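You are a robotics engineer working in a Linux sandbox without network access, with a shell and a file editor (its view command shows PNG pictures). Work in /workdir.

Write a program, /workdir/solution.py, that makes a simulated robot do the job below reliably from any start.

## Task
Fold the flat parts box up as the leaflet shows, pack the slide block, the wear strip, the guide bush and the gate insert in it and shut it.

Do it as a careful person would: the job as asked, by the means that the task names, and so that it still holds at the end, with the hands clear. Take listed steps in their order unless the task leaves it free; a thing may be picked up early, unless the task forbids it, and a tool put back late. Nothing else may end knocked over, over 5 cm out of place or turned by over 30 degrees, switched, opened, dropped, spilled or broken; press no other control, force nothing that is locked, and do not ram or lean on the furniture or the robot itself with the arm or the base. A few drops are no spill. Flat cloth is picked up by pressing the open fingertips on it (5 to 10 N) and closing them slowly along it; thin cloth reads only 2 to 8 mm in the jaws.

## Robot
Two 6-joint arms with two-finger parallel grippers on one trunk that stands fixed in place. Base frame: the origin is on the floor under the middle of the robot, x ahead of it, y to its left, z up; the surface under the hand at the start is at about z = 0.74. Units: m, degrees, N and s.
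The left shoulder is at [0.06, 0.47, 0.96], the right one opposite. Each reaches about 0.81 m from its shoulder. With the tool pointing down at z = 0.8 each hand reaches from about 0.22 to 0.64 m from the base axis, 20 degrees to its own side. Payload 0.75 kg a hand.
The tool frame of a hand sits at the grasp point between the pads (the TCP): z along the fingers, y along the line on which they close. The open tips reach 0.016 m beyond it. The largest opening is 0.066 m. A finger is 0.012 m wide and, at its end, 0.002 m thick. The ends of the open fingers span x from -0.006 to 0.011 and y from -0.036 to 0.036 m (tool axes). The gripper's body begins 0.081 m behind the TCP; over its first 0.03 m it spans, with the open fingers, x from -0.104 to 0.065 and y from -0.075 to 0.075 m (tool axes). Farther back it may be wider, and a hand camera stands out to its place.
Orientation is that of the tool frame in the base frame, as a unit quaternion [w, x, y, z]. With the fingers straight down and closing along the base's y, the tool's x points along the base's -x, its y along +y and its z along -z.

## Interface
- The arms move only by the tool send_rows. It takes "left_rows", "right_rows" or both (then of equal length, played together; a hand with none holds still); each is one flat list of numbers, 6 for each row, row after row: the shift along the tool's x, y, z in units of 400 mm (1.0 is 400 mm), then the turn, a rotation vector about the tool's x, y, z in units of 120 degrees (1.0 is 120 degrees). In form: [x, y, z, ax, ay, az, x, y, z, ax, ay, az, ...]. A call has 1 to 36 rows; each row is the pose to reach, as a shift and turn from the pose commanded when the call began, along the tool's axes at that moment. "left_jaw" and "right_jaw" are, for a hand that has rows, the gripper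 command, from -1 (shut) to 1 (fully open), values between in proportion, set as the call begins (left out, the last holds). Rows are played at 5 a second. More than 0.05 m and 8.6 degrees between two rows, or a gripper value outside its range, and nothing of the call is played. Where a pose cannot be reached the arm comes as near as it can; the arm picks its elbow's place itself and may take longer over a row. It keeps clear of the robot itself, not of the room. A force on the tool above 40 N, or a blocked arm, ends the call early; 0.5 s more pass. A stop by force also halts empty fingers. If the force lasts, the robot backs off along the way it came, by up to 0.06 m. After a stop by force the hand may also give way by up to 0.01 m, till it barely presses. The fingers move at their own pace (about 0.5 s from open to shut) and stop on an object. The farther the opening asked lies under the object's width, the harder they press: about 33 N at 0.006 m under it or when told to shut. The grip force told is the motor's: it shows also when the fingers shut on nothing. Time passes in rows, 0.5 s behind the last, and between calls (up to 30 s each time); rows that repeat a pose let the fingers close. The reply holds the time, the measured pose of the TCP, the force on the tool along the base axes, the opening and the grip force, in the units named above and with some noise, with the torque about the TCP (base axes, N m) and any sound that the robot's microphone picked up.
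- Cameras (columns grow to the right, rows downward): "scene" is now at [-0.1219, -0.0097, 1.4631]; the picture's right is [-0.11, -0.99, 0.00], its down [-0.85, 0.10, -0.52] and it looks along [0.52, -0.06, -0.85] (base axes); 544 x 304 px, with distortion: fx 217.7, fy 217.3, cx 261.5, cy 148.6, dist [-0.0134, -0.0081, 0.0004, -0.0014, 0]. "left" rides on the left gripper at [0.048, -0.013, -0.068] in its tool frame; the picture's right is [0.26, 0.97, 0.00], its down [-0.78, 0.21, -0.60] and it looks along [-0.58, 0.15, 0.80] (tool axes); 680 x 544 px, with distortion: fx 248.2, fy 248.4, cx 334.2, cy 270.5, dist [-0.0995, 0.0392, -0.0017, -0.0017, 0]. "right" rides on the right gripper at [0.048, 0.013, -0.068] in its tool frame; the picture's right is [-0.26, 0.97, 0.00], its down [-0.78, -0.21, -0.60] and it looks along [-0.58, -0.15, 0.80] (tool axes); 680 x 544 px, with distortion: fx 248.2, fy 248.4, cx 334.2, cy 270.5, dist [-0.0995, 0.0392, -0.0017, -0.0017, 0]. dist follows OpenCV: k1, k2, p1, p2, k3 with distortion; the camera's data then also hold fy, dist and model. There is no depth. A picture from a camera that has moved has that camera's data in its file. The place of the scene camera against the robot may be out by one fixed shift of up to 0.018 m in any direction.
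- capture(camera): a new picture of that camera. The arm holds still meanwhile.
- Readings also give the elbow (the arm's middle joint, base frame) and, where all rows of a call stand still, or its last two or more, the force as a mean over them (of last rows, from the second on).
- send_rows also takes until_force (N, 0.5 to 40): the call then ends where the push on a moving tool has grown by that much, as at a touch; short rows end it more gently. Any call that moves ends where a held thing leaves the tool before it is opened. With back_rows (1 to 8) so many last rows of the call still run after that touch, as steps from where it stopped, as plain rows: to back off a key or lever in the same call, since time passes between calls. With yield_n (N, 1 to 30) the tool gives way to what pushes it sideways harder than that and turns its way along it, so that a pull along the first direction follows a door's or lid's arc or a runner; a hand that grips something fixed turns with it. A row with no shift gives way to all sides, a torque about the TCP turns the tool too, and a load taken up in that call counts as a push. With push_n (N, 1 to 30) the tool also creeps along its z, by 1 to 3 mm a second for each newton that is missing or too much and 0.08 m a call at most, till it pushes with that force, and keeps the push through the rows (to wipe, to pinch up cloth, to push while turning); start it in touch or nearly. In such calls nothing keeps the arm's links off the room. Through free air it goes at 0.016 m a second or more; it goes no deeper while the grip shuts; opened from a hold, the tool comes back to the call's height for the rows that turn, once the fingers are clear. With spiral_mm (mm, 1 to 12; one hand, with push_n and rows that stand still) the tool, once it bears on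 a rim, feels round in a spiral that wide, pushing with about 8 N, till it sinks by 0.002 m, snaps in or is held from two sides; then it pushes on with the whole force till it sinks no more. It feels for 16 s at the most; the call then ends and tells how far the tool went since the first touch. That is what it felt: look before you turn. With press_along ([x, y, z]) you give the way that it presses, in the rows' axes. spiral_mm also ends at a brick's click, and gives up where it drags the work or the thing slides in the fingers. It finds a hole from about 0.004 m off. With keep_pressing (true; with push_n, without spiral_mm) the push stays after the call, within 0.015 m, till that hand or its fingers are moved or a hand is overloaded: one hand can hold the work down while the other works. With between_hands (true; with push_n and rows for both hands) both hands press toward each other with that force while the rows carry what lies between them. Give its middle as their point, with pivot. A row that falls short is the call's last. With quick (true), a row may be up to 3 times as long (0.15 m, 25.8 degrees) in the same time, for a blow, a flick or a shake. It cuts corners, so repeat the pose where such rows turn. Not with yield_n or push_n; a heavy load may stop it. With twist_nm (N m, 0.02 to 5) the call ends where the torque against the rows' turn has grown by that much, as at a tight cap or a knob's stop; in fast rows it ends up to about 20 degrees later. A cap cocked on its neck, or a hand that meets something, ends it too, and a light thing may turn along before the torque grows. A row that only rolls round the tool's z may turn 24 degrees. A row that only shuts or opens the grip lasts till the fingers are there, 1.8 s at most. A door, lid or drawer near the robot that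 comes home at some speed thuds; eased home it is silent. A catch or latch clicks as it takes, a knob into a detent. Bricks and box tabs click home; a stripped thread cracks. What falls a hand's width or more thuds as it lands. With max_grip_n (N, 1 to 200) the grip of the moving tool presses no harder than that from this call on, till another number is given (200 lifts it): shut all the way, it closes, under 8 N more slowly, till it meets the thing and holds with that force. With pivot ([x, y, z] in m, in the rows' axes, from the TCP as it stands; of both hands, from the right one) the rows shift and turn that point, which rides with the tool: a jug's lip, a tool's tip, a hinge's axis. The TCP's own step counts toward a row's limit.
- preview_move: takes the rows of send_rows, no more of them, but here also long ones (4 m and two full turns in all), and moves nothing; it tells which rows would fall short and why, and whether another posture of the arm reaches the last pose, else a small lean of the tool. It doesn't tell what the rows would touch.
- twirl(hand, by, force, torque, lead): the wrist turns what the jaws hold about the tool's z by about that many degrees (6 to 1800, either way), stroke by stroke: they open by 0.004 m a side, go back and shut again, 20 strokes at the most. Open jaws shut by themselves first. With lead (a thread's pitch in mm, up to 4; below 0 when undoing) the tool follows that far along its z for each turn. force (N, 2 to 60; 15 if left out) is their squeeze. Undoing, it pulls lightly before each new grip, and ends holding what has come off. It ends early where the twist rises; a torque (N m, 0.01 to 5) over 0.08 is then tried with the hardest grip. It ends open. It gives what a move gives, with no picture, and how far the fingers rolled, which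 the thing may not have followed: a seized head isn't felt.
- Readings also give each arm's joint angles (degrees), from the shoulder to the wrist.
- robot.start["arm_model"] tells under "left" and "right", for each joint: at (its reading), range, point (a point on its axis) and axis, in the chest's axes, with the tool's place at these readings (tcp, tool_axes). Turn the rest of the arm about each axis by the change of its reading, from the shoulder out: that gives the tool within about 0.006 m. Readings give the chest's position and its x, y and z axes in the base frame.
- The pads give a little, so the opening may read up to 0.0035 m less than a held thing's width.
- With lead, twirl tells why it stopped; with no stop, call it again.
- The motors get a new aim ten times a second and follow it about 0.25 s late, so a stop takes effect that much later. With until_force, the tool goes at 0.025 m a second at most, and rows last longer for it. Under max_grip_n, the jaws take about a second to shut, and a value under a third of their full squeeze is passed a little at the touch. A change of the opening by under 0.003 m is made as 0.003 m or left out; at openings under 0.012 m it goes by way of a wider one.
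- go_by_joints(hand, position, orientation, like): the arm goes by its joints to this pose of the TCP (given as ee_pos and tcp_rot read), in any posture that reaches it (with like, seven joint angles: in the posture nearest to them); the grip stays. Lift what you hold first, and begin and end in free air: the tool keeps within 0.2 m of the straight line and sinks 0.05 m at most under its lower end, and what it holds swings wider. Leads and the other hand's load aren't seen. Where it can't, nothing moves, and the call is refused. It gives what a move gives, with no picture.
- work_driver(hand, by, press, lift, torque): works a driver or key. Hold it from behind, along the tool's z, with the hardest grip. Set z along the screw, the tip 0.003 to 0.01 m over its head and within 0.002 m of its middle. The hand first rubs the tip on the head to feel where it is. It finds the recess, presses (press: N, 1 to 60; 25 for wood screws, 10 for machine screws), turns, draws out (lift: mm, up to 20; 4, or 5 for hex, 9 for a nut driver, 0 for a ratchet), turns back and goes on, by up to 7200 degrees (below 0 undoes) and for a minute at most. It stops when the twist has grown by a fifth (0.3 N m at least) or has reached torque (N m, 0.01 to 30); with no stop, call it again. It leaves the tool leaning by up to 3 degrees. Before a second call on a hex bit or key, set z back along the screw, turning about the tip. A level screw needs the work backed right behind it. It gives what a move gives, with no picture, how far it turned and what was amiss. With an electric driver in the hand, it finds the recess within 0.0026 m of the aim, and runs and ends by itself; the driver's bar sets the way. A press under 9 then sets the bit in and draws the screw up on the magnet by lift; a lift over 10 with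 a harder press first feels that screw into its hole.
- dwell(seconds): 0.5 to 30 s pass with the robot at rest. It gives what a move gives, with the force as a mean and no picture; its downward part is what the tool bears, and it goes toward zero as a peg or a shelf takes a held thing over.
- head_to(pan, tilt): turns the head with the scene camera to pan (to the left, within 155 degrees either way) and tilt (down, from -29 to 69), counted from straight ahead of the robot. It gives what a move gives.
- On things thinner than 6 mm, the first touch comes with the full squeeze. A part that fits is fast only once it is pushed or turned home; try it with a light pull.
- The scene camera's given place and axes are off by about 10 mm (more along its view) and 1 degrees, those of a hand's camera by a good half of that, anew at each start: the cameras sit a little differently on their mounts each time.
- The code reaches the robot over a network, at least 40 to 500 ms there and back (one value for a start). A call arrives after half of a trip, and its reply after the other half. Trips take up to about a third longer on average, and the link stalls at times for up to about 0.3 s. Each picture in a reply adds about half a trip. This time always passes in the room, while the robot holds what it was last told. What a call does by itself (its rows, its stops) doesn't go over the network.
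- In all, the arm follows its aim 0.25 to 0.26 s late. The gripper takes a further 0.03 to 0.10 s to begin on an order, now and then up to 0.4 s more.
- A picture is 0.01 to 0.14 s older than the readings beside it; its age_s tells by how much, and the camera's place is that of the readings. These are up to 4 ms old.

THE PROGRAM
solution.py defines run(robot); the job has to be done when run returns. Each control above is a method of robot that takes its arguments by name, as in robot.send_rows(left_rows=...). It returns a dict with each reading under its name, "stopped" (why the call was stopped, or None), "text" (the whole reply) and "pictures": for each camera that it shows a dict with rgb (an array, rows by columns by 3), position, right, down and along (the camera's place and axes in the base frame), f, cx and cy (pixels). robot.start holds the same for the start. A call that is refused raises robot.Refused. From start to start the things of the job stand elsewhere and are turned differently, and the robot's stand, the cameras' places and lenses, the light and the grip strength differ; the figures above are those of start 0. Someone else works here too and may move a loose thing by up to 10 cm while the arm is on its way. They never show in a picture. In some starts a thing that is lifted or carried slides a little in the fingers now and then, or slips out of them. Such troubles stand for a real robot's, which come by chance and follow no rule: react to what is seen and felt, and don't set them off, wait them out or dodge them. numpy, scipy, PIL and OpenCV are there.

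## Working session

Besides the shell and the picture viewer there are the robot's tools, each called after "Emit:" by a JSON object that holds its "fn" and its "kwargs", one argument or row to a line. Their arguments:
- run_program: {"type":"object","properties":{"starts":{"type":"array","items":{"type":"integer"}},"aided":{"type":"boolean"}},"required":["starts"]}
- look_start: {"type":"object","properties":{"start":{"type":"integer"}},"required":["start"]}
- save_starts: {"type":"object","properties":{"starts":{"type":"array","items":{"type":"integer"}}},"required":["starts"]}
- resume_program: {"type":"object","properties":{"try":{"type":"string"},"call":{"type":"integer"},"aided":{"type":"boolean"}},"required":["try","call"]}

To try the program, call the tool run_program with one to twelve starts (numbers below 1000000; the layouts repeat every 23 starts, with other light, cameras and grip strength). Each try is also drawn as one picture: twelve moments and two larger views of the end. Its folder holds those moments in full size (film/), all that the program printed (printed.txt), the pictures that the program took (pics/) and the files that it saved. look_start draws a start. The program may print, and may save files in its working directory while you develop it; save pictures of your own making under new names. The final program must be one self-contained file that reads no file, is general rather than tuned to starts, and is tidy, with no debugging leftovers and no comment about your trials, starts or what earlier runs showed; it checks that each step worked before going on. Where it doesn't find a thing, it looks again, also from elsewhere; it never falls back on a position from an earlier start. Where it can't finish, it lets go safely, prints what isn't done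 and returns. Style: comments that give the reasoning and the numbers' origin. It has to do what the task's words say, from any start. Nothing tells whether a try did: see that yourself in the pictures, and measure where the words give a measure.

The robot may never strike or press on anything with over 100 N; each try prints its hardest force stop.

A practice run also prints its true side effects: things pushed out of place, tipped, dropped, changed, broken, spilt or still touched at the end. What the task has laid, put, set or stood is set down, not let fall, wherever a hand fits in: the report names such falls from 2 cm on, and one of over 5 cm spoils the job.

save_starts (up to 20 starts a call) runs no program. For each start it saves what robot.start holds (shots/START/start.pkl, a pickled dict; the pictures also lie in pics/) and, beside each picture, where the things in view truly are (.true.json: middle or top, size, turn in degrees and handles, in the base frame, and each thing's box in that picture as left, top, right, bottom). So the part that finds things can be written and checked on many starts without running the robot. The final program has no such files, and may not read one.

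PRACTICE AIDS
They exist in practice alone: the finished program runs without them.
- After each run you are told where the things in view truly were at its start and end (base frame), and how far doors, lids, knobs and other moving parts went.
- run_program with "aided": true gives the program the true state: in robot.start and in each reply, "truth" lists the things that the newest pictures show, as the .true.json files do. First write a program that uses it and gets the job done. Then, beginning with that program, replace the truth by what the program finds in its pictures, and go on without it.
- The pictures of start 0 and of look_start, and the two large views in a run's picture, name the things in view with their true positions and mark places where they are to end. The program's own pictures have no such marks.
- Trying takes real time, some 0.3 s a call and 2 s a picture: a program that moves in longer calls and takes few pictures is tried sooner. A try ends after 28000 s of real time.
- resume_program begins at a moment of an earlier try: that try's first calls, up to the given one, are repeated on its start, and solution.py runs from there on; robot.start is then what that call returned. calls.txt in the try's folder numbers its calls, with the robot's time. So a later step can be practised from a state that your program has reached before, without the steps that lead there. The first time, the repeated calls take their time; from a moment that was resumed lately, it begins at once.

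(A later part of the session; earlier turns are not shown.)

```bash
cd /workdir; cat src/k_pack.py
```

```text
# ---------------------------------------------------------------- finding and packing the parts
# name: size, holes in the top face (place along it, diameter) and place in the box; all in mm, as
# measured on rectified pictures. The long parts go in the back row, as the hand leans in over the
# front wall; all stay 14 mm clear of where wings and flap come down.
PARTS = {
    "slide block": ((50, 32, 18), [(10, 10.5)], (-35, 26)),
    "wear strip": ((54, 28, 16), [(-15, 7.5), (15, 7.5)], (35, 26)),
    "guide bush": ((36, 36, 18), [(0, 19)], (-35, -26)),
    "gate insert": ((34, 34, 17), [(0, 12.5)], (35, -26)),
}
BOARD = 12 * MM   # the kit board's thickness
BINS = 18         # directions in which edges are told apart


def top_edges(name):
    """Points (mm) on the rim of a part's top face and on its holes, each with the direction across the edge."""
    (length, width, _), holes, _ = PARTS[name]

    def circle(x, diameter, count):
        return [(x + diameter / 2 * np.cos(a), diameter / 2 * np.sin(a), a) for a in np.arange(count) * 2 * np.pi / count]

    shares = np.linspace(-0.42, 0.42, 8)
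    rim = [point for s in (0.5, -0.5) for k in shares for point in ((s * length, k * width, 0), (k * length, s * width, np.pi / 2))]
    rim = circle(0, length, 32) if name == "guide bush" else rim
    return np.array(rim + [point for hole in holes for point in circle(*hole, 16 // len(holes))])


def edge_maps(views, centre, half, height):
    """For each direction, how clearly the views show an edge across it on a level plane (0 to 1, a cell a mm)."""
    offsets = np.arange(-half, half + 1) * MM
    gx, gy = np.meshgrid(centre[0] + offsets, centre[1] + offsets, indexing="ij")
    total, count = np.zeros((BINS, *gx.shape), np.float32), np.zeros(gx.shape, np.float32)
    for view in views:
        pixels = view.project(np.stack([gx, gy, 0 * gx + height], -1)).astype(np.float32)
        # The bush is as black as the robot, but only the robot reaches the picture's lower edge.
        labels = cv2.connectedComponents(view.hidden.astype(np.uint8))[1]
        free = (labels == 0) | ~np.isin(labels, labels[-1])
        valid = cv2.erode(cv2.remap(free.astype(np.uint8), pixels, None, cv2.INTER_NEAREST), np.ones((5, 5), np.uint8))
        top = cv2.GaussianBlur(cv2.remap(np.log(view.rgb.astype(np.float32) + 10), pixels, None, cv2.INTER_LINEAR), (0, 0), 0.8)
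        dx, dy = np.gradient(top, axis=(0, 1))
        for k, a in enumerate(np.arange(BINS) * np.pi / BINS):
            across, along = np.abs(dx * np.cos(a) + dy * np.sin(a)), np.abs(dy * np.cos(a) - dx * np.sin(a))
            strength = (across - 1.5 * along).max(2).clip(0).astype(np.float32)
            strength = cv2.GaussianBlur(cv2.dilate(strength, np.ones((3, 3), np.uint8)), (0, 0), 0.8)
            total[k] += valid * strength / (strength + 0.04)
        count += valid
    return total / np.maximum(count, 0.6 * len(views))


def search_parts(views, centre, reach, floors):
    """The parts that lie within reach of a point on one of the given levels, as name: pose of the middle.

    They are shiny and may mirror any colour, so they are known by the edges of their top faces."""
    rim, half = 34, int(reach / MM)
    found = []
    for floor in floors:
        maps = edge_maps(views, centre, half + rim, floor + 17 * MM)
        for name, (size, _, _) in PARTS.items():
            x, y, across = top_edges(name).T
            for yaw in np.radians(np.arange(0, {"slide block": 360, "wear strip": 180, "gate insert": 90}.get(name, 1), 4)):
                rows = np.round(rim + x * np.cos(yaw) - y * np.sin(yaw)).astype(int)
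                columns = np.round(rim + x * np.sin(yaw) + y * np.cos(yaw)).astype(int)
                bins = np.round((across + yaw) * BINS / np.pi).astype(int) % BINS
                score = sum(maps[b, r:r + 2 * half + 1, c:c + 2 * half + 1] for b, r, c in zip(bins, rows, columns)) / len(x)
                cell = np.unravel_index(score.argmax(), score.shape)
                middle = np.r_[centre[:2] + (np.array(cell) - half) * MM, floor + size[2] * MM / 2]
                found.append((float(score[cell]), name, pose(turn(Z * yaw), middle)))
    parts = {}
    for score, name, T in sorted(found, key=lambda each: -each[0]):
        # A part in full view scores 0.73 or more; another part, print or a corner of the box 0.6 at most.
        if score > 0.66 and name not in parts and all(apart(T, other)[0] > 25 * MM for other in parts.values()):
            parts[name] = T
            scores[name] = score  #DBG
    return parts


scores = {}  #DBG
def part_rim(name, T):
    return carry(T, np.insert(top_edges(name)[:32, :2], 2, PARTS[name][0][2] / 2, 1) * MM)


def in_place(name, T, box):
    """Whether a part lies on the box's floor, near enough to its place to leave the others theirs."""
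    x, y, z = carry(inverse(box.frame), T[:3, 3]) / MM
    return np.hypot(*np.subtract((x, y), PARTS[name][2])) < 13 and z < PARTS[name][0][2] / 2 + 8


class Transfer:
    """One way to take a part and set it in the box; the hand leans, as the box is at the end of its reach."""

    def __init__(self, hands, arm, name, part, box, obstacles, toward, side, lean, way):
        self.hands, self.arm, self.name = hands, arm, name
        size, _, place = PARTS[name]
        self.width = (size[0] if name == "guide bush" else np.abs(np.cross(toward, Z)) @ size) * MM
        self.opening = min(self.width + 20 * MM, OPEN)
        R = leaning(lean, toward, side * np.cross(toward, Z))
        seat = placed(R @ Z * (size[2] * MM / 2 - 4 * MM) / np.cos(lean), R)
        self.target = box.frame @ pose(turn(Z * (-np.pi / 2 - np.arctan2(toward[1], toward[0]))), np.r_[place, size[2] / 2] * MM + Z * CARD)
        self.pick, self.place = part @ seat, self.target @ seat
        # A part that touches down early has slid out along the fingers, and so toward the row behind it.
        self.places = [self.place, pose(None, -box.frame[:3, 1] * 7 * MM) @ self.place][:1 + (place[1] < 0)]
        self.hover = raised(self.pick, 80 * MM)
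        swing = rotvec_of(self.target[:3, :3] @ part[:3, :3].T)[2]
        swing -= 2 * np.pi * np.sign(swing) * way
        n = int(max(apart(part, self.target)[0] / (20 * MM), abs(swing) / (7 * DEG))) + 1
        self.path = []
        for share in np.linspace(0, 1, n + 1):
            middle = part[:3, 3] + share * (self.target[:3, 3] - part[:3, 3])
            # It may slide or swing down in the jaws, so it goes 30 mm above the other parts and the box's walls.
            outside = (np.abs(carry(inverse(box.frame), middle))[:2] / MM - (93, 73)).max()
            middle[2] = TABLE + (np.interp(outside, (55, 110), (83, 60)) + size[2] / 2) * MM
            self.path.append(pose(turn(Z * swing * share) @ part[:3, :3], middle) @ seat)
        self.ease = self.arm.path_ease([self.hover, self.pick] + self.path + [self.place])
        self.room = min(clearance(self.place, self.width + 8 * MM, obstacles), clearance(self.pick, self.opening, obstacles) + 4 * MM,
                        FAR_LIMIT + 20 * MM - max(carry(T, BODY)[:, 0].max() for T in self.path))

    def check(self):
        if abs(self.arm.width - self.width) > 5 * MM:
            raise Mishap(f"the {self.name} is not in the jaws")

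    def run(self):
        hands, arm = self.hands, self.arm
        hands.move(arm, raised(self.pick, 24 * MM), step=20 * MM, jaw=self.opening, max_grip_n=FULL_GRIP)
        hands.settle(arm)
        hands.move(arm, self.pick)
        if arm.lag()[2] < -7 * MM:
            raise Mishap(f"a finger has come down on something beside the {self.name}")
        hands.settle(arm)
        hands.set_jaws(arm, 0)
        log('   width %.1f' % (arm.width / MM), arm.lag() / MM)  #DBG
        self.check()
        hands.move(arm, self.path[0])
        self.check()
        hands.play(arm, self.path)
        hands.settle(arm)
        log('   carried %.1f' % (arm.width / MM), arm.lag() / MM)  #DBG
        self.check()
        for place in self.places:
            hands.move(arm, raised(place, 18 * MM), step=8 * MM)
            hands.settle(arm)
            hands.move(arm, raised(place, -2 * MM), step=3 * MM)
            log('   down %.1f' % (arm.width / MM), arm.lag() / MM, arm.force)  #DBG
            if arm.lag()[2] > -7 * MM:
                break
        hands.set_jaws(arm, self.width + 8 * MM)
        hands.move(arm, raised(place, 0.1), step=15 * MM)


def floor_pin(arm, box, x):
    """The shut fingers on the floor, leaning in over the front wall, clear of the other hand; with their ease."""
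    poses = [box.frame @ placed(np.array([x, -10 * MM, CARD]), leaning(28 * DEG, -Y, side * X)) for side in (1, -1)]
    return max(((min(arm.ease(T), arm.ease(raised(T, HOVER))), T) for T in poses), key=lambda pair: pair[0])


def packing_ease(arm, box):
    """Ease of the left hand over the box's far corners."""
    return min(max(arm.ease(box.frame @ placed(np.array([x, 26, 7]) * MM, leaning(lean * DEG, -Y, side * X)))
                   for lean in (16, 25, 34) for side in (1, -1)) for x in (-35, 35))


def best_transfer(hands, arms, name, parts, box):
    obstacles = np.vstack([box.rims(CREASES)] + [part_rim(other, T) for other, T in parts.items() if other != name])
    directions = np.radians(np.arange(0, 360, 30 if name == "guide bush" else 90))
    leans = np.radians((6, 12, 18, 24) if PARTS[name][2][1] < 0 else (16, 22, 28, 34))
    choice = [Transfer(hands, arm, name, parts[name], box, obstacles, heading(d), side, lean, way)
              for arm in arms for d in directions for side in (1, -1) for lean in leans for way in (0, 1)]
    # A grip across the length leaves only 6 mm beside each finger, so it is second choice.
    return max((t for t in choice if t.ease > 0), default=None,
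               key=lambda t: min(t.ease / DEG, 10, t.room / MM + 3) - 7 * (t.width > 40 * MM) - 0.1 * len(t.path))
```

```bash
cd /workdir; cat src/n_job.py
```

```text
# ---------------------------------------------------------------- the job
# Where the box best stands for each step (x, y, yaw). Flat panels are prised up with their crease
# pointing at the right shoulder, as the wrist can lean both ways only about that line; the roll
# and the packing need the box within the left arm's reach too.
FOR_SIDES, FOR_FRONT, FOR_ROLL = (0.335, -0.30, -66), (0.37, -0.27, -150), (0.365, -0.17, -83)
FOR_WINGS, FOR_FLAP, FOR_PACKING = (0.31, -0.335, -65), (0.33, -0.19, -156), (0.33, -0.10, -155)
EARS = {"right front ear": FOR_SIDES, "left front ear": FOR_FRONT, "right back ear": FOR_FRONT, "left back ear": FOR_FRONT}
GOOD_FIT = 0.7   # share of the borders found: the right pose finds 0.8 or more, a wrong one under half
AS_IT_WAS = ({},)


class Job:
    def __init__(self, robot):
        self.hands = Hands(robot)
        self.box = self.bench = None
        self.views = []   # pictures of the box since it was last touched
        self.parts = {}   # where each part was last seen
        self.scene_error = np.eye(4)
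        self.stumbled = False   # whether the last attempt ended in a mishap

    # ---- seeing
    def scene(self):
        view = View(self.hands.robot.capture(camera="scene")["pictures"]["scene"])
        view.camera = view.camera @ self.scene_error
        height, width = view.hidden.shape
        deck = np.vstack([view.project([(NEAR_LIMIT, y, TABLE) for y in np.linspace(0.6, -0.8, 15)]), (width, height), (0, height)])
        view.hidden |= cv2.fillPoly(np.zeros((height, width), np.uint8), [deck.astype(np.int32)], 1) > 0
        keep(self.hands, view, 'scene')  #DBG
        return view

    def park(self, *arms):
        for arm in arms:
            if apart(arm.aim, PARK[arm.name])[0] > 20 * MM:
                self.hands.go(arm, PARK[arm.name])

    def survey(self):
        """Find the blank, calibrate on it, and map the free table. It must lie still through all of it."""
        hands = self.hands
        for pan, tilt in ((-15, 54), (-15, 54), (-35, 50), (5, 50)):
            try:
                self.park(*hands.arms)
                hands.take(hands.robot.head_to(pan=pan, tilt=tilt))
                before = search_box(self.scene(), Box(0, 0, 0))
                if before.fit < SPOTTED:
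                    continue
                self.box = calibrate(hands, before)
                scene = self.scene()
                after = search_box(scene, before)
                if after.fit < SPOTTED or moved(before, after):
                    continue
                given = scene.camera
                scene.camera = self.box.frame @ inverse(after.frame) @ given
                align_camera(scene, self.box, 10 * MM, 3 * MM)
                self.scene_error = inverse(given) @ scene.camera
                calibrated(self)  #DBG
                self.look_over()
                self.bench = Bench([scene, self.scene()], self.box)
                return
            except Mishap as why:
                print("looking again:", why)
                self.let_go()
        raise GiveUp("the flat box was not found")

    def fits(self, slack, outcomes=AS_IT_WAS, least=GOOD_FIT, doubt=3 * DEG):
        """Fit each outcome to the newest pictures and keep the best, if it agrees with them."""
        box = max((follow(self.views[-3:], self.box, outcome, slack) for outcome in outcomes), key=lambda box: box.support)
        box = judged(self, box, outcomes, least)  #DBG
        good = box.fit > least and box.doubt < doubt
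        self.box = box if good else self.box
        return good

    def take_overviews(self, outcomes, count):
        arm, box = self.hands.right, self.box
        target = (box.rims(["floor", "lid"]).mean(0) + box.rims(list(outcomes[0]) or ["floor"]).mean(0)) / 2
        for _ in range(count):
            self.hands.go(arm, overview(arm, target, box.frame[:3, 1], 0.31, self.views[-2:]))
            self.views.append(self.hands.look(arm))

    def search_table(self, outcomes):
        self.park(*self.hands.arms)
        scene = self.scene()
        shapes = [self.box.changed({name: np.mean(angles) * DEG for name, angles in outcome.items()}) for outcome in outcomes]
        found = max((search_box(scene, shape, self.bench) for shape in shapes), key=lambda box: box.fit)
        if found.fit > SPOTTED:
            self.box = Box(found.x, found.y, found.yaw, self.box.folds)

    def look_over(self, outcomes=AS_IT_WAS, count=2, least=GOOD_FIT):
        """Find the box after it was touched. If it is not as expected, look from elsewhere, then allow
        for knocks to any standing panel, then search the table."""
        self.take_overviews(outcomes, count)
        if self.fits(24 * MM, outcomes, least):
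            return
        self.views = self.views[-count:]
        self.take_overviews(outcomes, 1)
        if self.fits(40 * MM, outcomes, least):
            return
        locked = family("front") + upright_sides(self.box) if self.angle("front") > 84 else []
        loose = {name: (int(self.angle(name)) - 30, int(self.angle(name)) + 30) for name in CREASES
                 if self.angle(name) > 10 and name not in locked}
        for lost in (False, True):
            if lost:
                self.search_table(outcomes)
            self.views = []
            self.take_overviews(outcomes, 3)
            if (self.fits(40 * MM, outcomes, least - 0.06, np.inf)
                    or self.fits(40 * MM, [{**loose, **outcome} for outcome in outcomes], least - 0.06, np.inf)):
                return
        raise GiveUp("the box cannot be made out")

    def approach(self, T):
        """Bring the right hand over its work, and make sure from there that the box is still where it was."""
        arm, planned = self.hands.right, self.box
        self.hands.go(arm, T)
        self.views.append(self.hands.look(arm))
        if not self.fits(8 * MM):
            self.views = []
            self.look_over()
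            self.hands.go(arm, T)
        if moved(planned, self.box):
            raise Mishap("the box has been moved")

    # ---- trying, and trying again
    def let_go(self):
        """Open a little, draw the fingers straight out and rise; the left hand goes home."""
        hands = self.hands
        for arm in hands.arms:
            for _ in range(3):
                try:
                    arm.restart()
                    if carry(arm.tool, TIP)[2] < TABLE + 0.16:
                        hands.move(arm, raised(arm.aim, 3 * MM), jaw=min(arm.width + 14 * MM, OPEN), max_grip_n=FULL_GRIP)
                        hands.move(arm, backed(arm.aim, 40 * MM), raised(backed(arm.aim, 40 * MM), 60 * MM))
                    if arm is hands.left:
                        self.park(arm)
                    break
                except Mishap as why:
                    print("letting go:", why)

    def attempt(self, action, outcomes=AS_IT_WAS, count=1, least=GOOD_FIT):
        """Do something to the box, then see what has come of it."""
        hands, self.stumbled = self.hands, False
        for step in (action, lambda: None, lambda: None):
            try:
                step()
                self.views = [hands.look(hands.right)]
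                return self.look_over(outcomes, count, least)
            except Mishap as why:
                print("mishap:", why)
                log('  MISHAP', why)  #DBG
                self.stumbled = True
                self.let_go()
        raise GiveUp("the right hand cannot move freely")

    def carry_out(self, step):
        """A mishap outside a step's own attempts, as on the way to a look, begins the step anew."""
        for _ in range(2):
            try:
                return step()
            except Mishap as why:
                print("beginning the step again:", why)
                log('  AGAIN', why)  #DBG
                self.let_go()
        step()

    def stand(self, wanted, ease, drift=(0, 0, 0)):
        """Slide the box to where the next step has room and ease, unless it has them already."""
        def slide():
            means = (Tow if upright_sides(self.box) else Drag)(self.hands, self.hands.right, self.bench.route(self.box, place))
            self.approach(means.hover)
            means.run(self.bench.route(self.box, place))
            self.box = place.changed(self.box.folds)

        for _ in range(4):
            place = self.bench.stand(self.box, wanted, ease, drift, not self.stumbled)
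            if not moved(self.box, place):
                return
            log(' slide to', bstr(place)[:24])  #DBG
            self.attempt(slide)

    # ---- folding
    def angle(self, name):
        return self.box.folds[name] / DEG

    def prise_up(self, name, along, wanted, ease=lambda box: np.inf):
        """Bring a flat panel to rest at 20 degrees or more, so that a finger fits under its edge."""
        def fork(box):
            return Fork(self.hands, self.hands.right, box, name, along)

        def pump():
            self.approach(fork(self.box).hover)
            working = fork(self.box)
            try:
                working.pump()
            finally:
                self.box = self.box.changed(shift=working.slid())
                working.leave()

        drift = -PANELS[name][1] * 35 * MM
        for enough in (20,) * 4 + (17,) * 7:
            if self.angle(name) >= enough:
                return
            self.stand(wanted, lambda box: min(fork(box).ease, ease(box.changed(shift=box.frame[:3, :3] @ drift))), drift)
            log(' pump', name)  #DBG
            self.attempt(pump, [{name: (-4, 50)}])
        if self.angle(name) < 17:
            raise GiveUp(f"the {name} does not come up")

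    def crease(self, name, along, wanted, enough, deepest=136, stages=None):
        """Fold a panel until it rests at `enough` degrees."""
        def grip(box, depth=22 * MM):
            states = [box.changed({name: angle * DEG}) for angle in np.linspace(50, deepest, 4)]
            return edge_grip(self.hands, self.hands.right, name, along, states, depth)

        def bend():
            steep = self.angle(name) > 50
            held = grip(self.box, 13 * MM if steep and stages else 22 * MM)
            self.approach(raised(held.tool(self.box.changed({name: 90 * DEG})), 80 * MM) if steep else held.hover)
            if steep:
                held.take(self.box, 40 * MM)
                held.check()
            else:
                held.scoop(self.box, self.box.changed({name: max(self.angle(name) + 10, min(self.angle(name) + 27, 55)) * DEG}))
            self.box = held.box
            held.bend(90, 2)
            held.bend(deepest)
            if steep and stages:
                return held.flatten(stages)
            held.bend(0.6 * (deepest - 15) + 6, 1)
            if not stages:
                return held.release(44 * MM)
            held.take_higher(9 * MM)
            held.bend(deepest)
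            held.flatten(stages)

        for _ in range(6):
            self.prise_up(name, along, wanted, lambda box: grip(box).ease)
            self.stand(wanted, lambda box: grip(box).ease)
            log(' bend', name)  #DBG
            self.attempt(bend, [{name: (0, 110), **{ear: (-16, 0) for ear in family(name)[1:]}}])
            if self.angle(name) >= enough:
                return
        raise GiveUp(f"the {name} does not stay up")

    def ear(self, name):
        side = PANELS[name][0]

        def grip(box):
            return ear_grip(self.hands, self.hands.right, box, name)

        def turn_in():
            held = grip(self.box)
            self.approach(held.hover)
            rest, upright = self.box.folds[side], self.box.changed({side: 86 * DEG})
            # The open jaws meet the leaning ear half way; their squeeze then sets the side upright.
            T = held.tool(upright)
            T[:2, 3] += (carry(held.tool(self.box), TIP) - carry(T, TIP))[:2] / 2
            held.take(upright, 44 * MM, T)
            held.check()
            # The box would spin with the ear, unless the side's far end is levered onto the table.
            outward = PANELS[name][1]
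            corner = carry(upright.frame, (91.4 * PANELS[side][1] + 68 * outward) * MM)
            held.slant = about(corner, upright.frame[:3, :3] @ np.cross(outward, Z) * 5 * DEG)
            # From 163 degrees it springs back to just under a right angle. The arm catches up between the stages.
            for degrees in (45, 110, 163, 90):
                held.bend(degrees, 0)
                log('    ', peek(self.hands, held.arm), held.arm.lag() / MM)  #DBG
            held.slant = np.eye(4)
            held.release(30 * MM)
            self.box = held.box.changed({side: rest})

        for _ in range(6):
            if self.angle(name) >= 78:
                return
            self.stand(EARS[name], lambda box: grip(box).ease)
            log(' ear', name)  #DBG
            self.attempt(turn_in, [{name: (-30, 110)}])
        if self.angle(name) < 78:
            raise GiveUp(f"the {name} does not stay in")

    def roll(self):
        hands = self.hands

        def found_again(box, outcome):
            """The wall's spring shoves the box by some millimetres, and each counts for a degree of the wall."""
            self.box, self.views = box, [hands.look(hands.right)]
            return self.fits(16 * MM, [outcome], doubt=np.inf)

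        def roll_over():
            self.approach(Roll(hands, self.box).hover)
            hold = holding_grip(hands, self.box)
            hands.go(hands.left, hold.hover)
            hold.take(self.box, 26 * MM)
            hold.check()
            hold.bring(self.box.bent(left_side=80), 10)
            seen = found_again(hold.box, {})
            if seen and self.angle("front") < 33:
                # Lifting the wall from so low, the finger creeps up onto its top; so it takes the wall a second time.
                roll = Roll(hands, self.box)
                roll.raise_wall(hold)
                roll.let_sink()
                seen = found_again(self.box.bent(front=39, left_side=92), {"front": (24, 60)})
            if not seen:
                raise Mishap("the box is not where the hands left it")
            Roll(hands, self.box).raise_wall(hold)
            found_again(self.box.bent(front=83, left_side=92, left_front_ear=88, right_front_ear=88), {"front": (74, 92)})
            roll = Roll(hands, self.box)
            roll.hook()
            # Leaning inward, the side would rub on the inner wall's end.
            hold.bring(hold.box.bent(left_side=87), 10)
            hands.play(hands.left, [Push(hold.tool(hold.box), -Z * force) for force in (5, 0)])
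            hold.release(26 * MM)
            roll.lock()
            self.park(hands.left)
            roll.leave()

        outcomes = [{"front": (10, 70), "top": top} for top in (5, 20, 35)]
        outcomes.append({"front": 90, "top": 80, "inner": 99, "left side": 89, "right side": 89, "left front ear": 90, "right front ear": 90})
        for _ in range(8):
            self.prise_up("front", 0, FOR_FRONT)
            self.stand(FOR_ROLL, lambda box: Roll(hands, box).ease())
            log(' roll')  #DBG
            self.attempt(roll_over, outcomes, count=2)
            # Only its tabs can hold the wall upright: left to itself it springs back to 50 degrees.
            if self.angle("front") > 84:
                return
        raise GiveUp("the front wall's tabs are not in their slots")

    def raise_back(self):
        """By a wing, bring back wall and lid upright; under the lid's weight they sink back to about 32 degrees."""
        hands, left = self.hands, self.hands.left

        def holds(box):
            """The grip on a wing and, as the empty box would slide rather than bend, a pin on the floor's other half."""
            states = [box] + [box.bent(back=back, lid=0) for back in (45, 89)]
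            choice = [(Grip(hands, hands.right, side + " wing", np.array([107 * s, 174, 0]) * MM + Z * CARD / 2, -s * X - Y, states),
                       *floor_pin(left, box, -52 * MM * s)) for side, s in SIDES.items()]
            return max(((min(grip.ease, ease), grip, pin) for grip, ease, pin in choice), key=lambda each: each[0])

        def lift():
            self.approach(holds(self.box)[1].hover)
            _, held, pin = holds(self.box)
            hands.go(left, raised(pin, HOVER))
            hands.move(left, raised(pin, 6 * MM), step=20 * MM, jaw=0)
            hands.play(left, [Push(raised(pin, -0.1 * MM * force), -Z * force) for force in (0, 5, 10, 10)])
            held.take(self.box, 30 * MM)
            held.check()
            for back in (45, 89, 46):
                held.bring(held.box.bent(back=back, lid=0))
                log('    ', peek(hands, hands.right), hands.right.lag() / MM, 'gap %.0f' % (hand_gap(hands) / MM))  #DBG
            held.release(30 * MM)
            self.box = held.box
            hands.move(left, raised(pin, 10 * MM), raised(backed(pin, 60 * MM), 60 * MM), step=20 * MM)
            self.park(left)

        for further in (0, 15 * MM, 30 * MM) * 2:
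            self.stand(np.add(FOR_PACKING, (further, 0, 0)), lambda box: min(holds(box)[0], max(packing_ease(left, box), 5 * DEG)))
            log(' lift')  #DBG
            self.attempt(lift, [{"back": (0, 60), "lid": (-10, 20)}])
            if self.angle("back") > 26:
                return
        raise GiveUp("the back wall does not come up")

    # ---- packing and shutting
    def find_part(self, name):
        """Look where the part was last seen, then along the table. A second picture from elsewhere tells its height."""
        hands, left = self.hands, self.hands.left
        targets = [self.parts.pop(name)[:3, 3]] if name in self.parts else []
        targets += [np.array([x, y, TABLE]) for y in (0.15, -0.05, 0.33) for x in (0.42, 0.31, 0.53)] + [self.box.frame[:3, 3]]
        for target in targets:
            views = []
            while len(views) < 2:
                hands.go(left, overview(left, target, Y, 0.28, views))
                views.append(hands.look(left))
                seen = search_parts(views, target, 0.2, (TABLE + BOARD, TABLE + CARD / 2))
                parted(self, seen)  #DBG
                self.parts.update(seen)
                if name not in seen:
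                    break
                target = seen[name][:3, 3]
            else:
                return
        raise GiveUp(f"the {name} was not found")

    def still_there(self, name, arm):
        """Whether a picture from where a hand is shows the part as last known."""
        known = self.parts[name]
        floor = known[2, 3] - PARTS[name][0][2] * MM / 2
        seen = search_parts([self.hands.look(arm)], known[:3, 3], 0.1, (floor,))
        parted(self, seen)  #DBG
        self.parts[name] = seen.get(name, known)
        return name in seen and apart(seen[name], known)[0] < 10 * MM

    def reach_for(self, name):
        """Bring the better placed hand over the part. The grip is planned from that hand's own last picture."""
        hands, arms, sure = self.hands, self.hands.arms, False
        for _ in range(4):
            transfer = best_transfer(hands, arms, name, self.parts, self.box)
            if transfer is None:
                raise Mishap(f"the {name} and its place are not both within reach")
            arm = transfer.arm
            if arm is hands.right:
                self.park(hands.left)
            if not sure or apart(arm.aim, transfer.hover)[1] > 20 * DEG:
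                hands.go(arm, transfer.hover)
            if sure:
                log('  ', arm.name, 'ease %.0f room %.0f w %.0f lean %.0f' % (transfer.ease / DEG, transfer.room / MM, transfer.width / MM, np.degrees(np.arccos(-transfer.pick[2, 2]))))  #DBG
                return transfer
            arms, sure = [arm], self.still_there(name, arm)
        raise Mishap(f"the {name} is not where it was seen")

    def pack(self, name):
        """A part that has slipped into the box is taken up again, so that in the end it has been set down."""
        hands, left = self.hands, self.hands.left
        set_down = False
        for _ in range(8):
            seen = False
            try:
                self.park(hands.right)
                self.find_part(name)
                if set_down and in_place(name, self.parts[name], self.box):
                    return
                set_down = False
                transfer = self.reach_for(name)
                transfer.run()
                set_down, self.parts[name] = True, transfer.target
                seen = self.still_there(name, transfer.arm)
            except Mishap as why:
                print("mishap:", why)
                log('  MISHAP', why)  #DBG
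                self.let_go()
            self.park(left)
            self.views = []
            self.look_over()
            if seen and in_place(name, self.parts[name], self.box):
                return
            if not set_down and packing_ease(left, self.box) < 4 * DEG:
                self.stand(FOR_PACKING, lambda box: packing_ease(left, box))
        raise GiveUp(f"the {name} is not in the box")

    def shut(self):
        hands = self.hands

        def close():
            self.approach(Lid(hands, hands.right, self.box).hover)
            Lid(hands, hands.right, self.box).close()
            self.box = self.box.bent(**outcomes[0])

        # Shut, ajar with the flap behind the wall, or sprung open. An open box also shows most
        # of a shut one's borders, so the fit has to be better than usual.
        outcomes = [dict(back=88, lid=93, flap=86), dict(back=87, lid=86, flap=86), dict(back=86, lid=79, flap=90),
                    dict(back=(14, 70), lid=(-10, 60), flap=58)]
        self.park(hands.left)
        for _ in range(7):
            if Lid(hands, hands.right, self.box).ease < 4 * DEG:
                self.stand(FOR_PACKING, lambda box: Lid(hands, hands.right, box).ease)
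            log(' shut')  #DBG
            self.attempt(close, outcomes, count=3, least=0.82)
            if self.angle("back") + self.angle("lid") > 176:
                return
        raise GiveUp("the lid does not stay shut")

    def steps(self):
        return ([("find the box", self.survey)]
                + [(f"raise the {side} side", lambda side=side: self.crease(side + " side", 0, FOR_SIDES, 78, stages=PRESS_DOWN)) for side in SIDES]
                + [(f"turn the {ear} in", lambda ear=ear: self.ear(ear)) for ear in EARS]
                + [("crease the inner wall", lambda: self.crease("inner", 0, FOR_FRONT, 62, 140)),
                   ("roll the front wall and lock its tabs", self.roll)]
                + [(f"fold the {side} wing", lambda side=side: self.crease(side + " wing", 0.2, FOR_WINGS, 85, stages=PRESS_FLAT)) for side in SIDES]
                + [("fold the flap", lambda: self.crease("flap", 0, FOR_FLAP, 50, 113)), ("raise the back wall", self.raise_back)]
                + [(f"pack the {name}", lambda name=name: self.pack(name)) for name in PARTS]
                + [("shut the lid", self.shut)])


def moved(a, b):
    return np.hypot(a.x - b.x, a.y - b.y) > 10 * MM or abs(wrap(a.yaw - b.yaw)) > 4 * DEG


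def run(robot):
    job = Job(robot)
    job, first = begin(job, robot)  #DBG
    to_do = job.steps()
    to_do = to_do[first:LAST]  #DBG
    try:
        while to_do:
            checkpoint(job, to_do[0][0])  #DBG
            job.carry_out(to_do[0][1])
            to_do.pop(0)
        print("The box is folded, packed and shut.")
    except Exception as why:   # whatever the cause, the hands must let go and stand clear
        print(f"Stopped: {why}. Not done: " + "; ".join(what for what, _ in to_do) + ".")
        log('GAVE UP', to_do[0][0], why, traceback.format_exc())  #DBG
        job.let_go()
    try:
        job.park(*job.hands.arms)
    except Mishap as why:
        print("The hands could not go home:", why)
    finish(job, to_do)  #DBG
```

```bash
cd /workdir; cat src/a_head.py src/b_box.py src/c_view.py
```

```text
"""Fold the flat parts box up as its leaflet shows, pack the four parts in it and shut it.

The head's camera finds the flat blank. The blank then serves as the target on which both arms and
their cameras are calibrated, as the readings alone are some degrees out at the fingertips.

From there on the box is followed as a model of hinged panels, fitted to the hand's pictures before
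and after every action. That fit is also the check: a step is repeated until its creases rest at the
wanted angles. Between steps the box is slid to where the arms have room and reach for the next one.

Poses are 4 x 4 matrices in the base frame. Lengths are metres and angles radians, except in the
tables and arguments that are marked as mm or degrees.
"""
import re

import numpy as np
import cv2
from scipy.ndimage import map_coordinates
from scipy.spatial.transform import Rotation

MM = 0.001
DEG = np.pi / 180
X, Y, Z = np.eye(3)
TABLE = 0.74


class GiveUp(Exception):
    """The job cannot be finished; the text says why."""


class Mishap(Exception):
    """A move did not go as planned; the step is looked at and tried again."""


# ---------------------------------------------------------------- rigid motions
def unit(v):
    v = np.asarray(v, float)
    return v / np.linalg.norm(v)


def turn(rotvec):
    """Rotation matrix of a rotation vector (Rodrigues)."""
    x, y, z = rotvec
    a = (x * x + y * y + z * z) ** 0.5
    if a < 1e-12:
        return np.eye(3)
    K = np.array([[0, -z, y], [z, 0, -x], [-y, x, 0]]) / a
    return np.eye(3) + np.sin(a) * K + (1 - np.cos(a)) * K @ K


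def rotvec_of(R):
    return Rotation.from_matrix(R).as_rotvec()


def pose(R=None, p=(0, 0, 0)):
    T = np.eye(4)
    T[:3, :3] = np.eye(3) if R is None else R
    T[:3, 3] = p
    return T


def inverse(T):
    return pose(T[:3, :3].T, -T[:3, :3].T @ T[:3, 3])


def carry(T, points):
    return np.asarray(points, float) @ T[:3, :3].T + T[:3, 3]


def nudge(v):
    """Pose of a small shift v[:3] and turn v[3:]."""
    return pose(turn(v[3:]), v[:3])


def about(point, rotvec):
    """Turn about an axis through a point."""
    R = turn(rotvec)
    return pose(R, point - R @ point)


def axes(z, y):
    """Tool axes with the fingers along z, closing as nearly along y as that allows."""
    z = unit(z)
    y = unit(y - z * np.dot(y, z))
    return np.column_stack([np.cross(y, z), y, z])


def wrap(angle):
    return (angle + np.pi) % (2 * np.pi) - np.pi


def least_squares(residuals, x, steps=4, h=1e-5):
    """Gauss-Newton; returns the solution and its covariance."""
    x = np.array(x, float)
    for _ in range(steps):
        r = residuals(x)
        J = np.column_stack([(residuals(x + h * e) - r) / h for e in np.eye(len(x))])
        covariance = np.linalg.inv(J.T @ J)
        x -= covariance @ J.T @ r
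    return x, covariance


# ---------------------------------------------------------------- the box
# Box axes: origin on the table under the floor's middle, X to the box's right, Y toward the
# lid. The die-cut outline (mm) was measured on rectified pictures of the flat blank.
CARD = 2.8 * MM


def both_sides(points):
    """Whole outline from its right half."""
    return points + [(-x, y) for x, y in points[::-1]]


# name: parent, direction away from the crease, the crease's distance along it, convex pieces
PANELS = {
    "floor": (None, None, 0, [both_sides([(91.4, -71.4), (91.4, 71.4)])]),
    "front": ("floor", -Y, 71.4, [both_sides([(91.8, -120.4), (91.8, -71.4)])]),
    "top": ("front", -Y, 120.4, [both_sides([(87.7, -127.4), (87.7, -120.4)])]),
    "inner": ("top", -Y, 127.4, [both_sides([(84.6, -172.5), (87.7, -127.4)])] + [
        [(s * 34, -175.4), (s * 66, -175.4), (s * 68, -172.5), (s * 32, -172.5)] for s in (1, -1)]),
    "back": ("floor", Y, 71.4, [both_sides([(91.4, 71.4), (91.4, 120.4)])]),
    "lid": ("back", Y, 120.4, [both_sides([(87, 120.4), (87, 253.2)])]),
    "flap": ("lid", Y, 253.2, [both_sides([(81, 253.2), (71, 294)])]),
}
SIDES = {"right": 1, "left": -1}
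for _name, _s in SIDES.items():
    for _panel, _parent, _out, _crease, _outline in (
        ("side", "floor", _s * X, 91.4, [(91.4, -68.1), (140.7, -68.1), (140.7, 68.1), (91.4, 68.1)]),
        ("front ear", _name + " side", -Y, 68,
         [(94.5, -127.2), (128.6, -127.2), (138.8, -107), (138.8, -68), (94.5, -68)]),
        ("back ear", _name + " side", Y, 68,
         [(94.5, 68), (138.8, 68), (138.8, 104.4), (128.8, 124), (94.5, 124)]),
        ("wing", "lid", _s * X, 87,
         [(87, 126), (96, 128.4), (106.4, 136.6), (117.3, 151.3), (127.8, 171), (127.8, 230.3), (87, 246.7)]),
    ):
        PANELS[f"{_name} {_panel}"] = (_parent, _out, _crease, [[(_s * x, y) for x, y in _outline]])
CREASES = list(PANELS)[1:]
SLOTS = [[(s * 31.8, -66.8), (s * 68.3, -66.8), (s * 68.3, -62.3), (s * 31.8, -62.3)] for s in (1, -1)]


def crease_line(name):
    """A point on a crease and its axis in the flat blank; a positive turn folds inward."""
    _, out, distance, _ = PANELS[name]
    return out * distance * MM + Z * CARD / 2, np.cross(out, Z)


class Box:
    """Where the box stands and how far each crease is folded (radians)."""

    def __init__(self, x, y, yaw, folds=None):
        self.x, self.y, self.yaw = x, y, yaw
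        self.folds = dict.fromkeys(CREASES, 0.0)
        self.folds.update(folds or {})

    def changed(self, folds=None, shift=(0, 0, 0)):
        return Box(self.x + shift[0], self.y + shift[1], self.yaw + shift[2], {**self.folds, **(folds or {})})

    @property
    def frame(self):
        return pose(turn(Z * self.yaw), (self.x, self.y, TABLE))

    def bent(self, **degrees):
        return self.changed({name.replace("_", " "): angle * DEG for name, angle in degrees.items()})

    def panel_poses(self):
        """For each panel, the motion that takes flat-blank coordinates to the base frame."""
        poses = {"floor": self.frame}
        for name in CREASES:
            point, axis = crease_line(name)
            poses[name] = poses[PANELS[name][0]] @ about(point, axis * self.folds[name])
        return poses

    def rims(self, panels=PANELS):
        poses = self.panel_poses()
        return np.vstack([carry(poses[name], RIMS[name][0]) for name in panels])


def blend(a, b, share):
    """A box part of the way from one state to another."""
    return a.changed({n: a.folds[n] + share * (b.folds[n] - a.folds[n]) for n in CREASES},
                     share * np.array([b.x - a.x, b.y - a.y, wrap(b.yaw - a.yaw)]))


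def panel_length(name):
    _, out, distance, pieces = PANELS[name]
    return (max(np.dot(corner, out[:2]) for corner in pieces[0]) - distance) * MM


def family(name):
    """A panel and all that hangs on it."""
    return [name] + [n for child in CREASES if PANELS[child][0] == name for n in family(child)]


def anticlockwise(outline):
    P = np.array(outline, float) * MM
    Q = np.roll(P, -1, 0)
    return P if np.sum(P[:, 0] * Q[:, 1] - P[:, 1] * Q[:, 0]) > 0 else P[::-1]


NOTHING, CUT, OUTER, WHITE = range(4)


def prism(name, outline):
    """Planes n.p <= d of a convex piece of card, and what each shows: a face, a fold or a cut edge."""
    P = anticlockwise(outline)
    E = np.roll(P, -1, 0) - P
    N = np.column_stack([E[:, 1], -E[:, 0], 0 * E[:, 0]]) / np.linalg.norm(E, axis=1)[:, None]
    creases = [PANELS[n][1:3] for n in CREASES if name in (n, PANELS[n][0])]
    creased = [any(abs(middle @ out[:2] / MM - distance) < 0.3 for out, distance in creases) for middle in P + E / 2]
    return np.vstack([Z, -Z, N]), np.r_[CARD, 0, np.sum(N[:, :2] * P, 1)], np.r_[WHITE, OUTER, np.where(creased, OUTER, CUT)]


def rim_points(outlines, spacing=4 * MM):
    """Points on both rims of the cut edges, with the edge's direction."""
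    points, directions = [], []
    for outline in outlines:
        P = anticlockwise(outline)
        for a, b in zip(P, np.roll(P, -1, 0)):
            n = max(1, int(np.linalg.norm(b - a) / spacing))
            for z in (CARD, 0):
                points += [np.r_[a + (b - a) * (k + 0.5) / n, z] for k in range(n)]
                directions += [np.r_[unit(b - a), 0]] * n
    return np.array(points), np.array(directions)


PRISMS = [(name, *prism(name, piece)) for name in PANELS for piece in PANELS[name][3]]
RIMS = {name: rim_points(PANELS[name][3] + (SLOTS if name == "floor" else [])) for name in PANELS}


def cast_rays(poses, origin, rays):
    """What each ray from the origin meets first on the box, and how far away."""
    kind = np.full(len(rays), NOTHING)
    depth = np.full(len(rays), np.inf)
    for name, normals, offsets, kinds in PRISMS:
        T = poses[name]
        o, d = T[:3, :3].T @ (origin - T[:3, 3]), rays @ T[:3, :3]
        rate = d @ normals.T
        rate[np.abs(rate) < 1e-9] = 1e-9
        t = (offsets - normals @ o) / rate
        entries = np.where(rate < 0, t, -np.inf)
        entry, leave = entries.max(1), np.where(rate > 0, t, np.inf).min(1)
        hit = (entry < leave) & (entry > 0) & (entry < depth)
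        # The outside is white too, but it looks so only where it faces the ceiling's light.
        face = np.where((kinds == OUTER) & (normals @ T[2, :3] > 0.3), WHITE, kinds)[entries.argmax(1)]
        if name == "floor":
            at = (o + d * np.where(hit, entry, 0)[:, None]) / MM
            (x0, y0), _, (x1, y1), _ = SLOTS[0]
            face[(np.abs(at[:, 0]) > x0) & (np.abs(at[:, 0]) < x1) & (at[:, 1] > y0) & (at[:, 1] < y1)] = CUT
        kind[hit], depth[hit] = face[hit], entry[hit]
    return kind, depth


# ---------------------------------------------------------------- pictures
class View:
    """One picture with its lens and its camera's pose (x right, y down, z along)."""

    def __init__(self, picture):
        self.rgb = np.asarray(picture["rgb"])
        self.focal = np.array([picture["f"], picture.get("fy", picture["f"])])
        self.centre = np.array([picture["cx"], picture["cy"]])
        self.dist = np.array(picture.get("dist", np.zeros(5)), float)
        R = np.column_stack([picture["right"], picture["down"], picture["along"]])
        self.camera = pose(Rotation.from_matrix(R).as_matrix(), picture["position"])
        smooth = cv2.GaussianBlur(self.rgb.astype(np.float32), (0, 0), 0.7)
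        # The robot is black: wide dark patches hide the scene and their borders are no card edges.
        brightness = smooth.max(2)
        dark = (brightness < 0.36 * np.percentile(brightness, 92)).astype(np.uint8)
        dark = cv2.morphologyEx(dark, cv2.MORPH_OPEN, np.ones((9, 9), np.uint8))
        self.hidden = cv2.dilate(dark, np.ones((7, 7), np.uint8)) > 0
        # White card in the shade is darker than the wood, but it is bluer under any light. So its outline is
        # sought in the blue that exceeds the wood's share; the card's brown cut edge has none of that either.
        red, blue = smooth[..., 0], smooth[..., 2]
        self.pale = np.maximum(blue - np.percentile((blue / (red + 1))[~self.hidden], 8) * red, -4)
        self.log_pale = {width: cv2.GaussianBlur(np.log(self.pale + 10) / 2, (0, 0), width / 2) for width in (2, 4)}

    def distort(self, xy):
        k1, k2, p1, p2, k3 = self.dist
        x, y = xy[..., 0], xy[..., 1]
        r2 = x * x + y * y
        gain = 1 + r2 * (k1 + r2 * (k2 + r2 * k3))
        return np.stack([x * gain + 2 * p1 * x * y + p2 * (r2 + 2 * x * x),
                         y * gain + 2 * p2 * x * y + p1 * (r2 + 2 * y * y)], -1)

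    def project(self, points, camera=None):
        """Pixels of base-frame points; points behind the camera land far outside the picture."""
        camera = self.camera if camera is None else camera
        c = (np.asarray(points, float) - camera[:3, 3]) @ camera[:3, :3]
        xy = np.clip(c[..., :2] / np.maximum(c[..., 2:], 1e-4), -4, 4)
        return np.where(c[..., 2:] > 1e-4, self.distort(xy) * self.focal + self.centre, -1e4)

    def rays(self, pixels, camera=None):
        camera = self.camera if camera is None else camera
        aim = (np.asarray(pixels, float) - self.centre) / self.focal
        xy = aim.copy()
        for _ in range(25):
            xy += 0.6 * (aim - self.distort(xy))
        d = np.concatenate([xy, np.ones_like(xy[..., :1])], -1)
        return d / np.linalg.norm(d, axis=-1, keepdims=True) @ camera[:3, :3].T

    def shows(self, pixels, border=3):
        """Which pixels lie in the picture and are not covered by the robot."""
        h, w = self.hidden.shape
        u, v = pixels[..., 0], pixels[..., 1]
        inside = (u >= border) & (v >= border) & (u < w - 1 - border) & (v < h - 1 - border)
        return inside & ~self.hidden[np.clip(v + 0.5, 0, h - 1).astype(int), np.clip(u + 0.5, 0, w - 1).astype(int)]

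    def sample(self, image, pixels):
        return map_coordinates(image, [pixels[..., 1], pixels[..., 0]], order=1, mode="nearest")


class Outline:
    """The borders of the white face that a view should show for a supposed box."""

    def __init__(self, view, box, camera=None, panels=PANELS):
        self.view = view
        camera = view.camera if camera is None else camera
        poses = box.panel_poses()
        self.panel = np.concatenate([[list(PANELS).index(name)] * len(RIMS[name][0]) for name in panels])
        self.local = np.vstack([RIMS[name][0] for name in panels])
        self.points = points = np.vstack([carry(poses[name], RIMS[name][0]) for name in panels])
        along = np.vstack([RIMS[name][1] @ poses[name][:3, :3].T for name in panels])
        self.pixels = view.project(points, camera)
        tangent = view.project(points + along * 0.2 * MM, camera) - self.pixels
        self.normals = tangent[:, ::-1] * [1, -1] / (np.linalg.norm(tangent, axis=1)[:, None] + 1e-9)
        self.range = np.linalg.norm(points - camera[:3, 3], axis=1)
        self.keep(view.shows(self.pixels))
        beside = np.vstack([self.pixels - 0.4 * self.normals, self.pixels + 0.4 * self.normals])
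        kind, depth = cast_rays(poses, camera[:3, 3], view.rays(beside, camera))
        kind, depth = kind.reshape(2, -1), depth.reshape(2, -1)
        self.normals[kind[1] == WHITE] *= -1
        self.keep((kind.max(0) == WHITE) & (kind.min(0) <= CUT) & (depth.min(0) > self.range - 3 * MM))

    def keep(self, chosen):
        for field in ("panel", "local", "points", "pixels", "normals", "range"):
            setattr(self, field, getattr(self, field)[chosen])

    def predicted(self, poses, camera):
        T = np.array([poses[name] for name in PANELS])[self.panel]
        return self.view.project(np.einsum("nij,nj->ni", T[:, :3, :3], self.local) + T[:, :3, 3], camera)

    def snap(self, reach):
        """Move each point along its normal to the best bright-to-dark step within reach pixels."""
        steps = np.arange(-reach - 1.5, reach + 1.6, 0.5)
        lines = self.pixels[:, None] + steps[:, None] * self.normals[:, None]
        aside = (self.normals[:, ::-1] * [1, -1])[:, None]
        level = sum(self.view.sample(self.view.pale, lines + k * aside) for k in (-1, 0, 1)) / 3
        drop = level[:, :-4] - level[:, 4:]
        contrast = drop / (level[:, :-4] + 10)
        merit = drop * np.exp(-0.5 * (steps[2:-2] / (reach + 1)) ** 2) * self.view.shows(lines[:, 2:-2], 1)
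        peak = (drop[:, 1:-1] >= drop[:, :-2]) & (drop[:, 1:-1] >= drop[:, 2:])
        best = np.where(peak, merit[:, 1:-1], -1).argmax(1) + 1
        rows = np.arange(len(best))
        a, b, c = (drop[rows, best + k] for k in (-1, 0, 1))
        self.offset = steps[best + 2] + 0.25 * np.clip((a - c) / np.minimum(a - 2 * b + c, -1e-6), -1, 1)
        self.found = (contrast[rows, best] > 0.09) & (merit[rows, best] > 0) & peak[rows, best - 1]
        self.targets = self.pixels + self.offset[:, None] * self.normals

    def misfit(self, poses, camera):
        return np.sum((self.predicted(poses, camera) - self.targets) * self.normals, 1) * self.found
```

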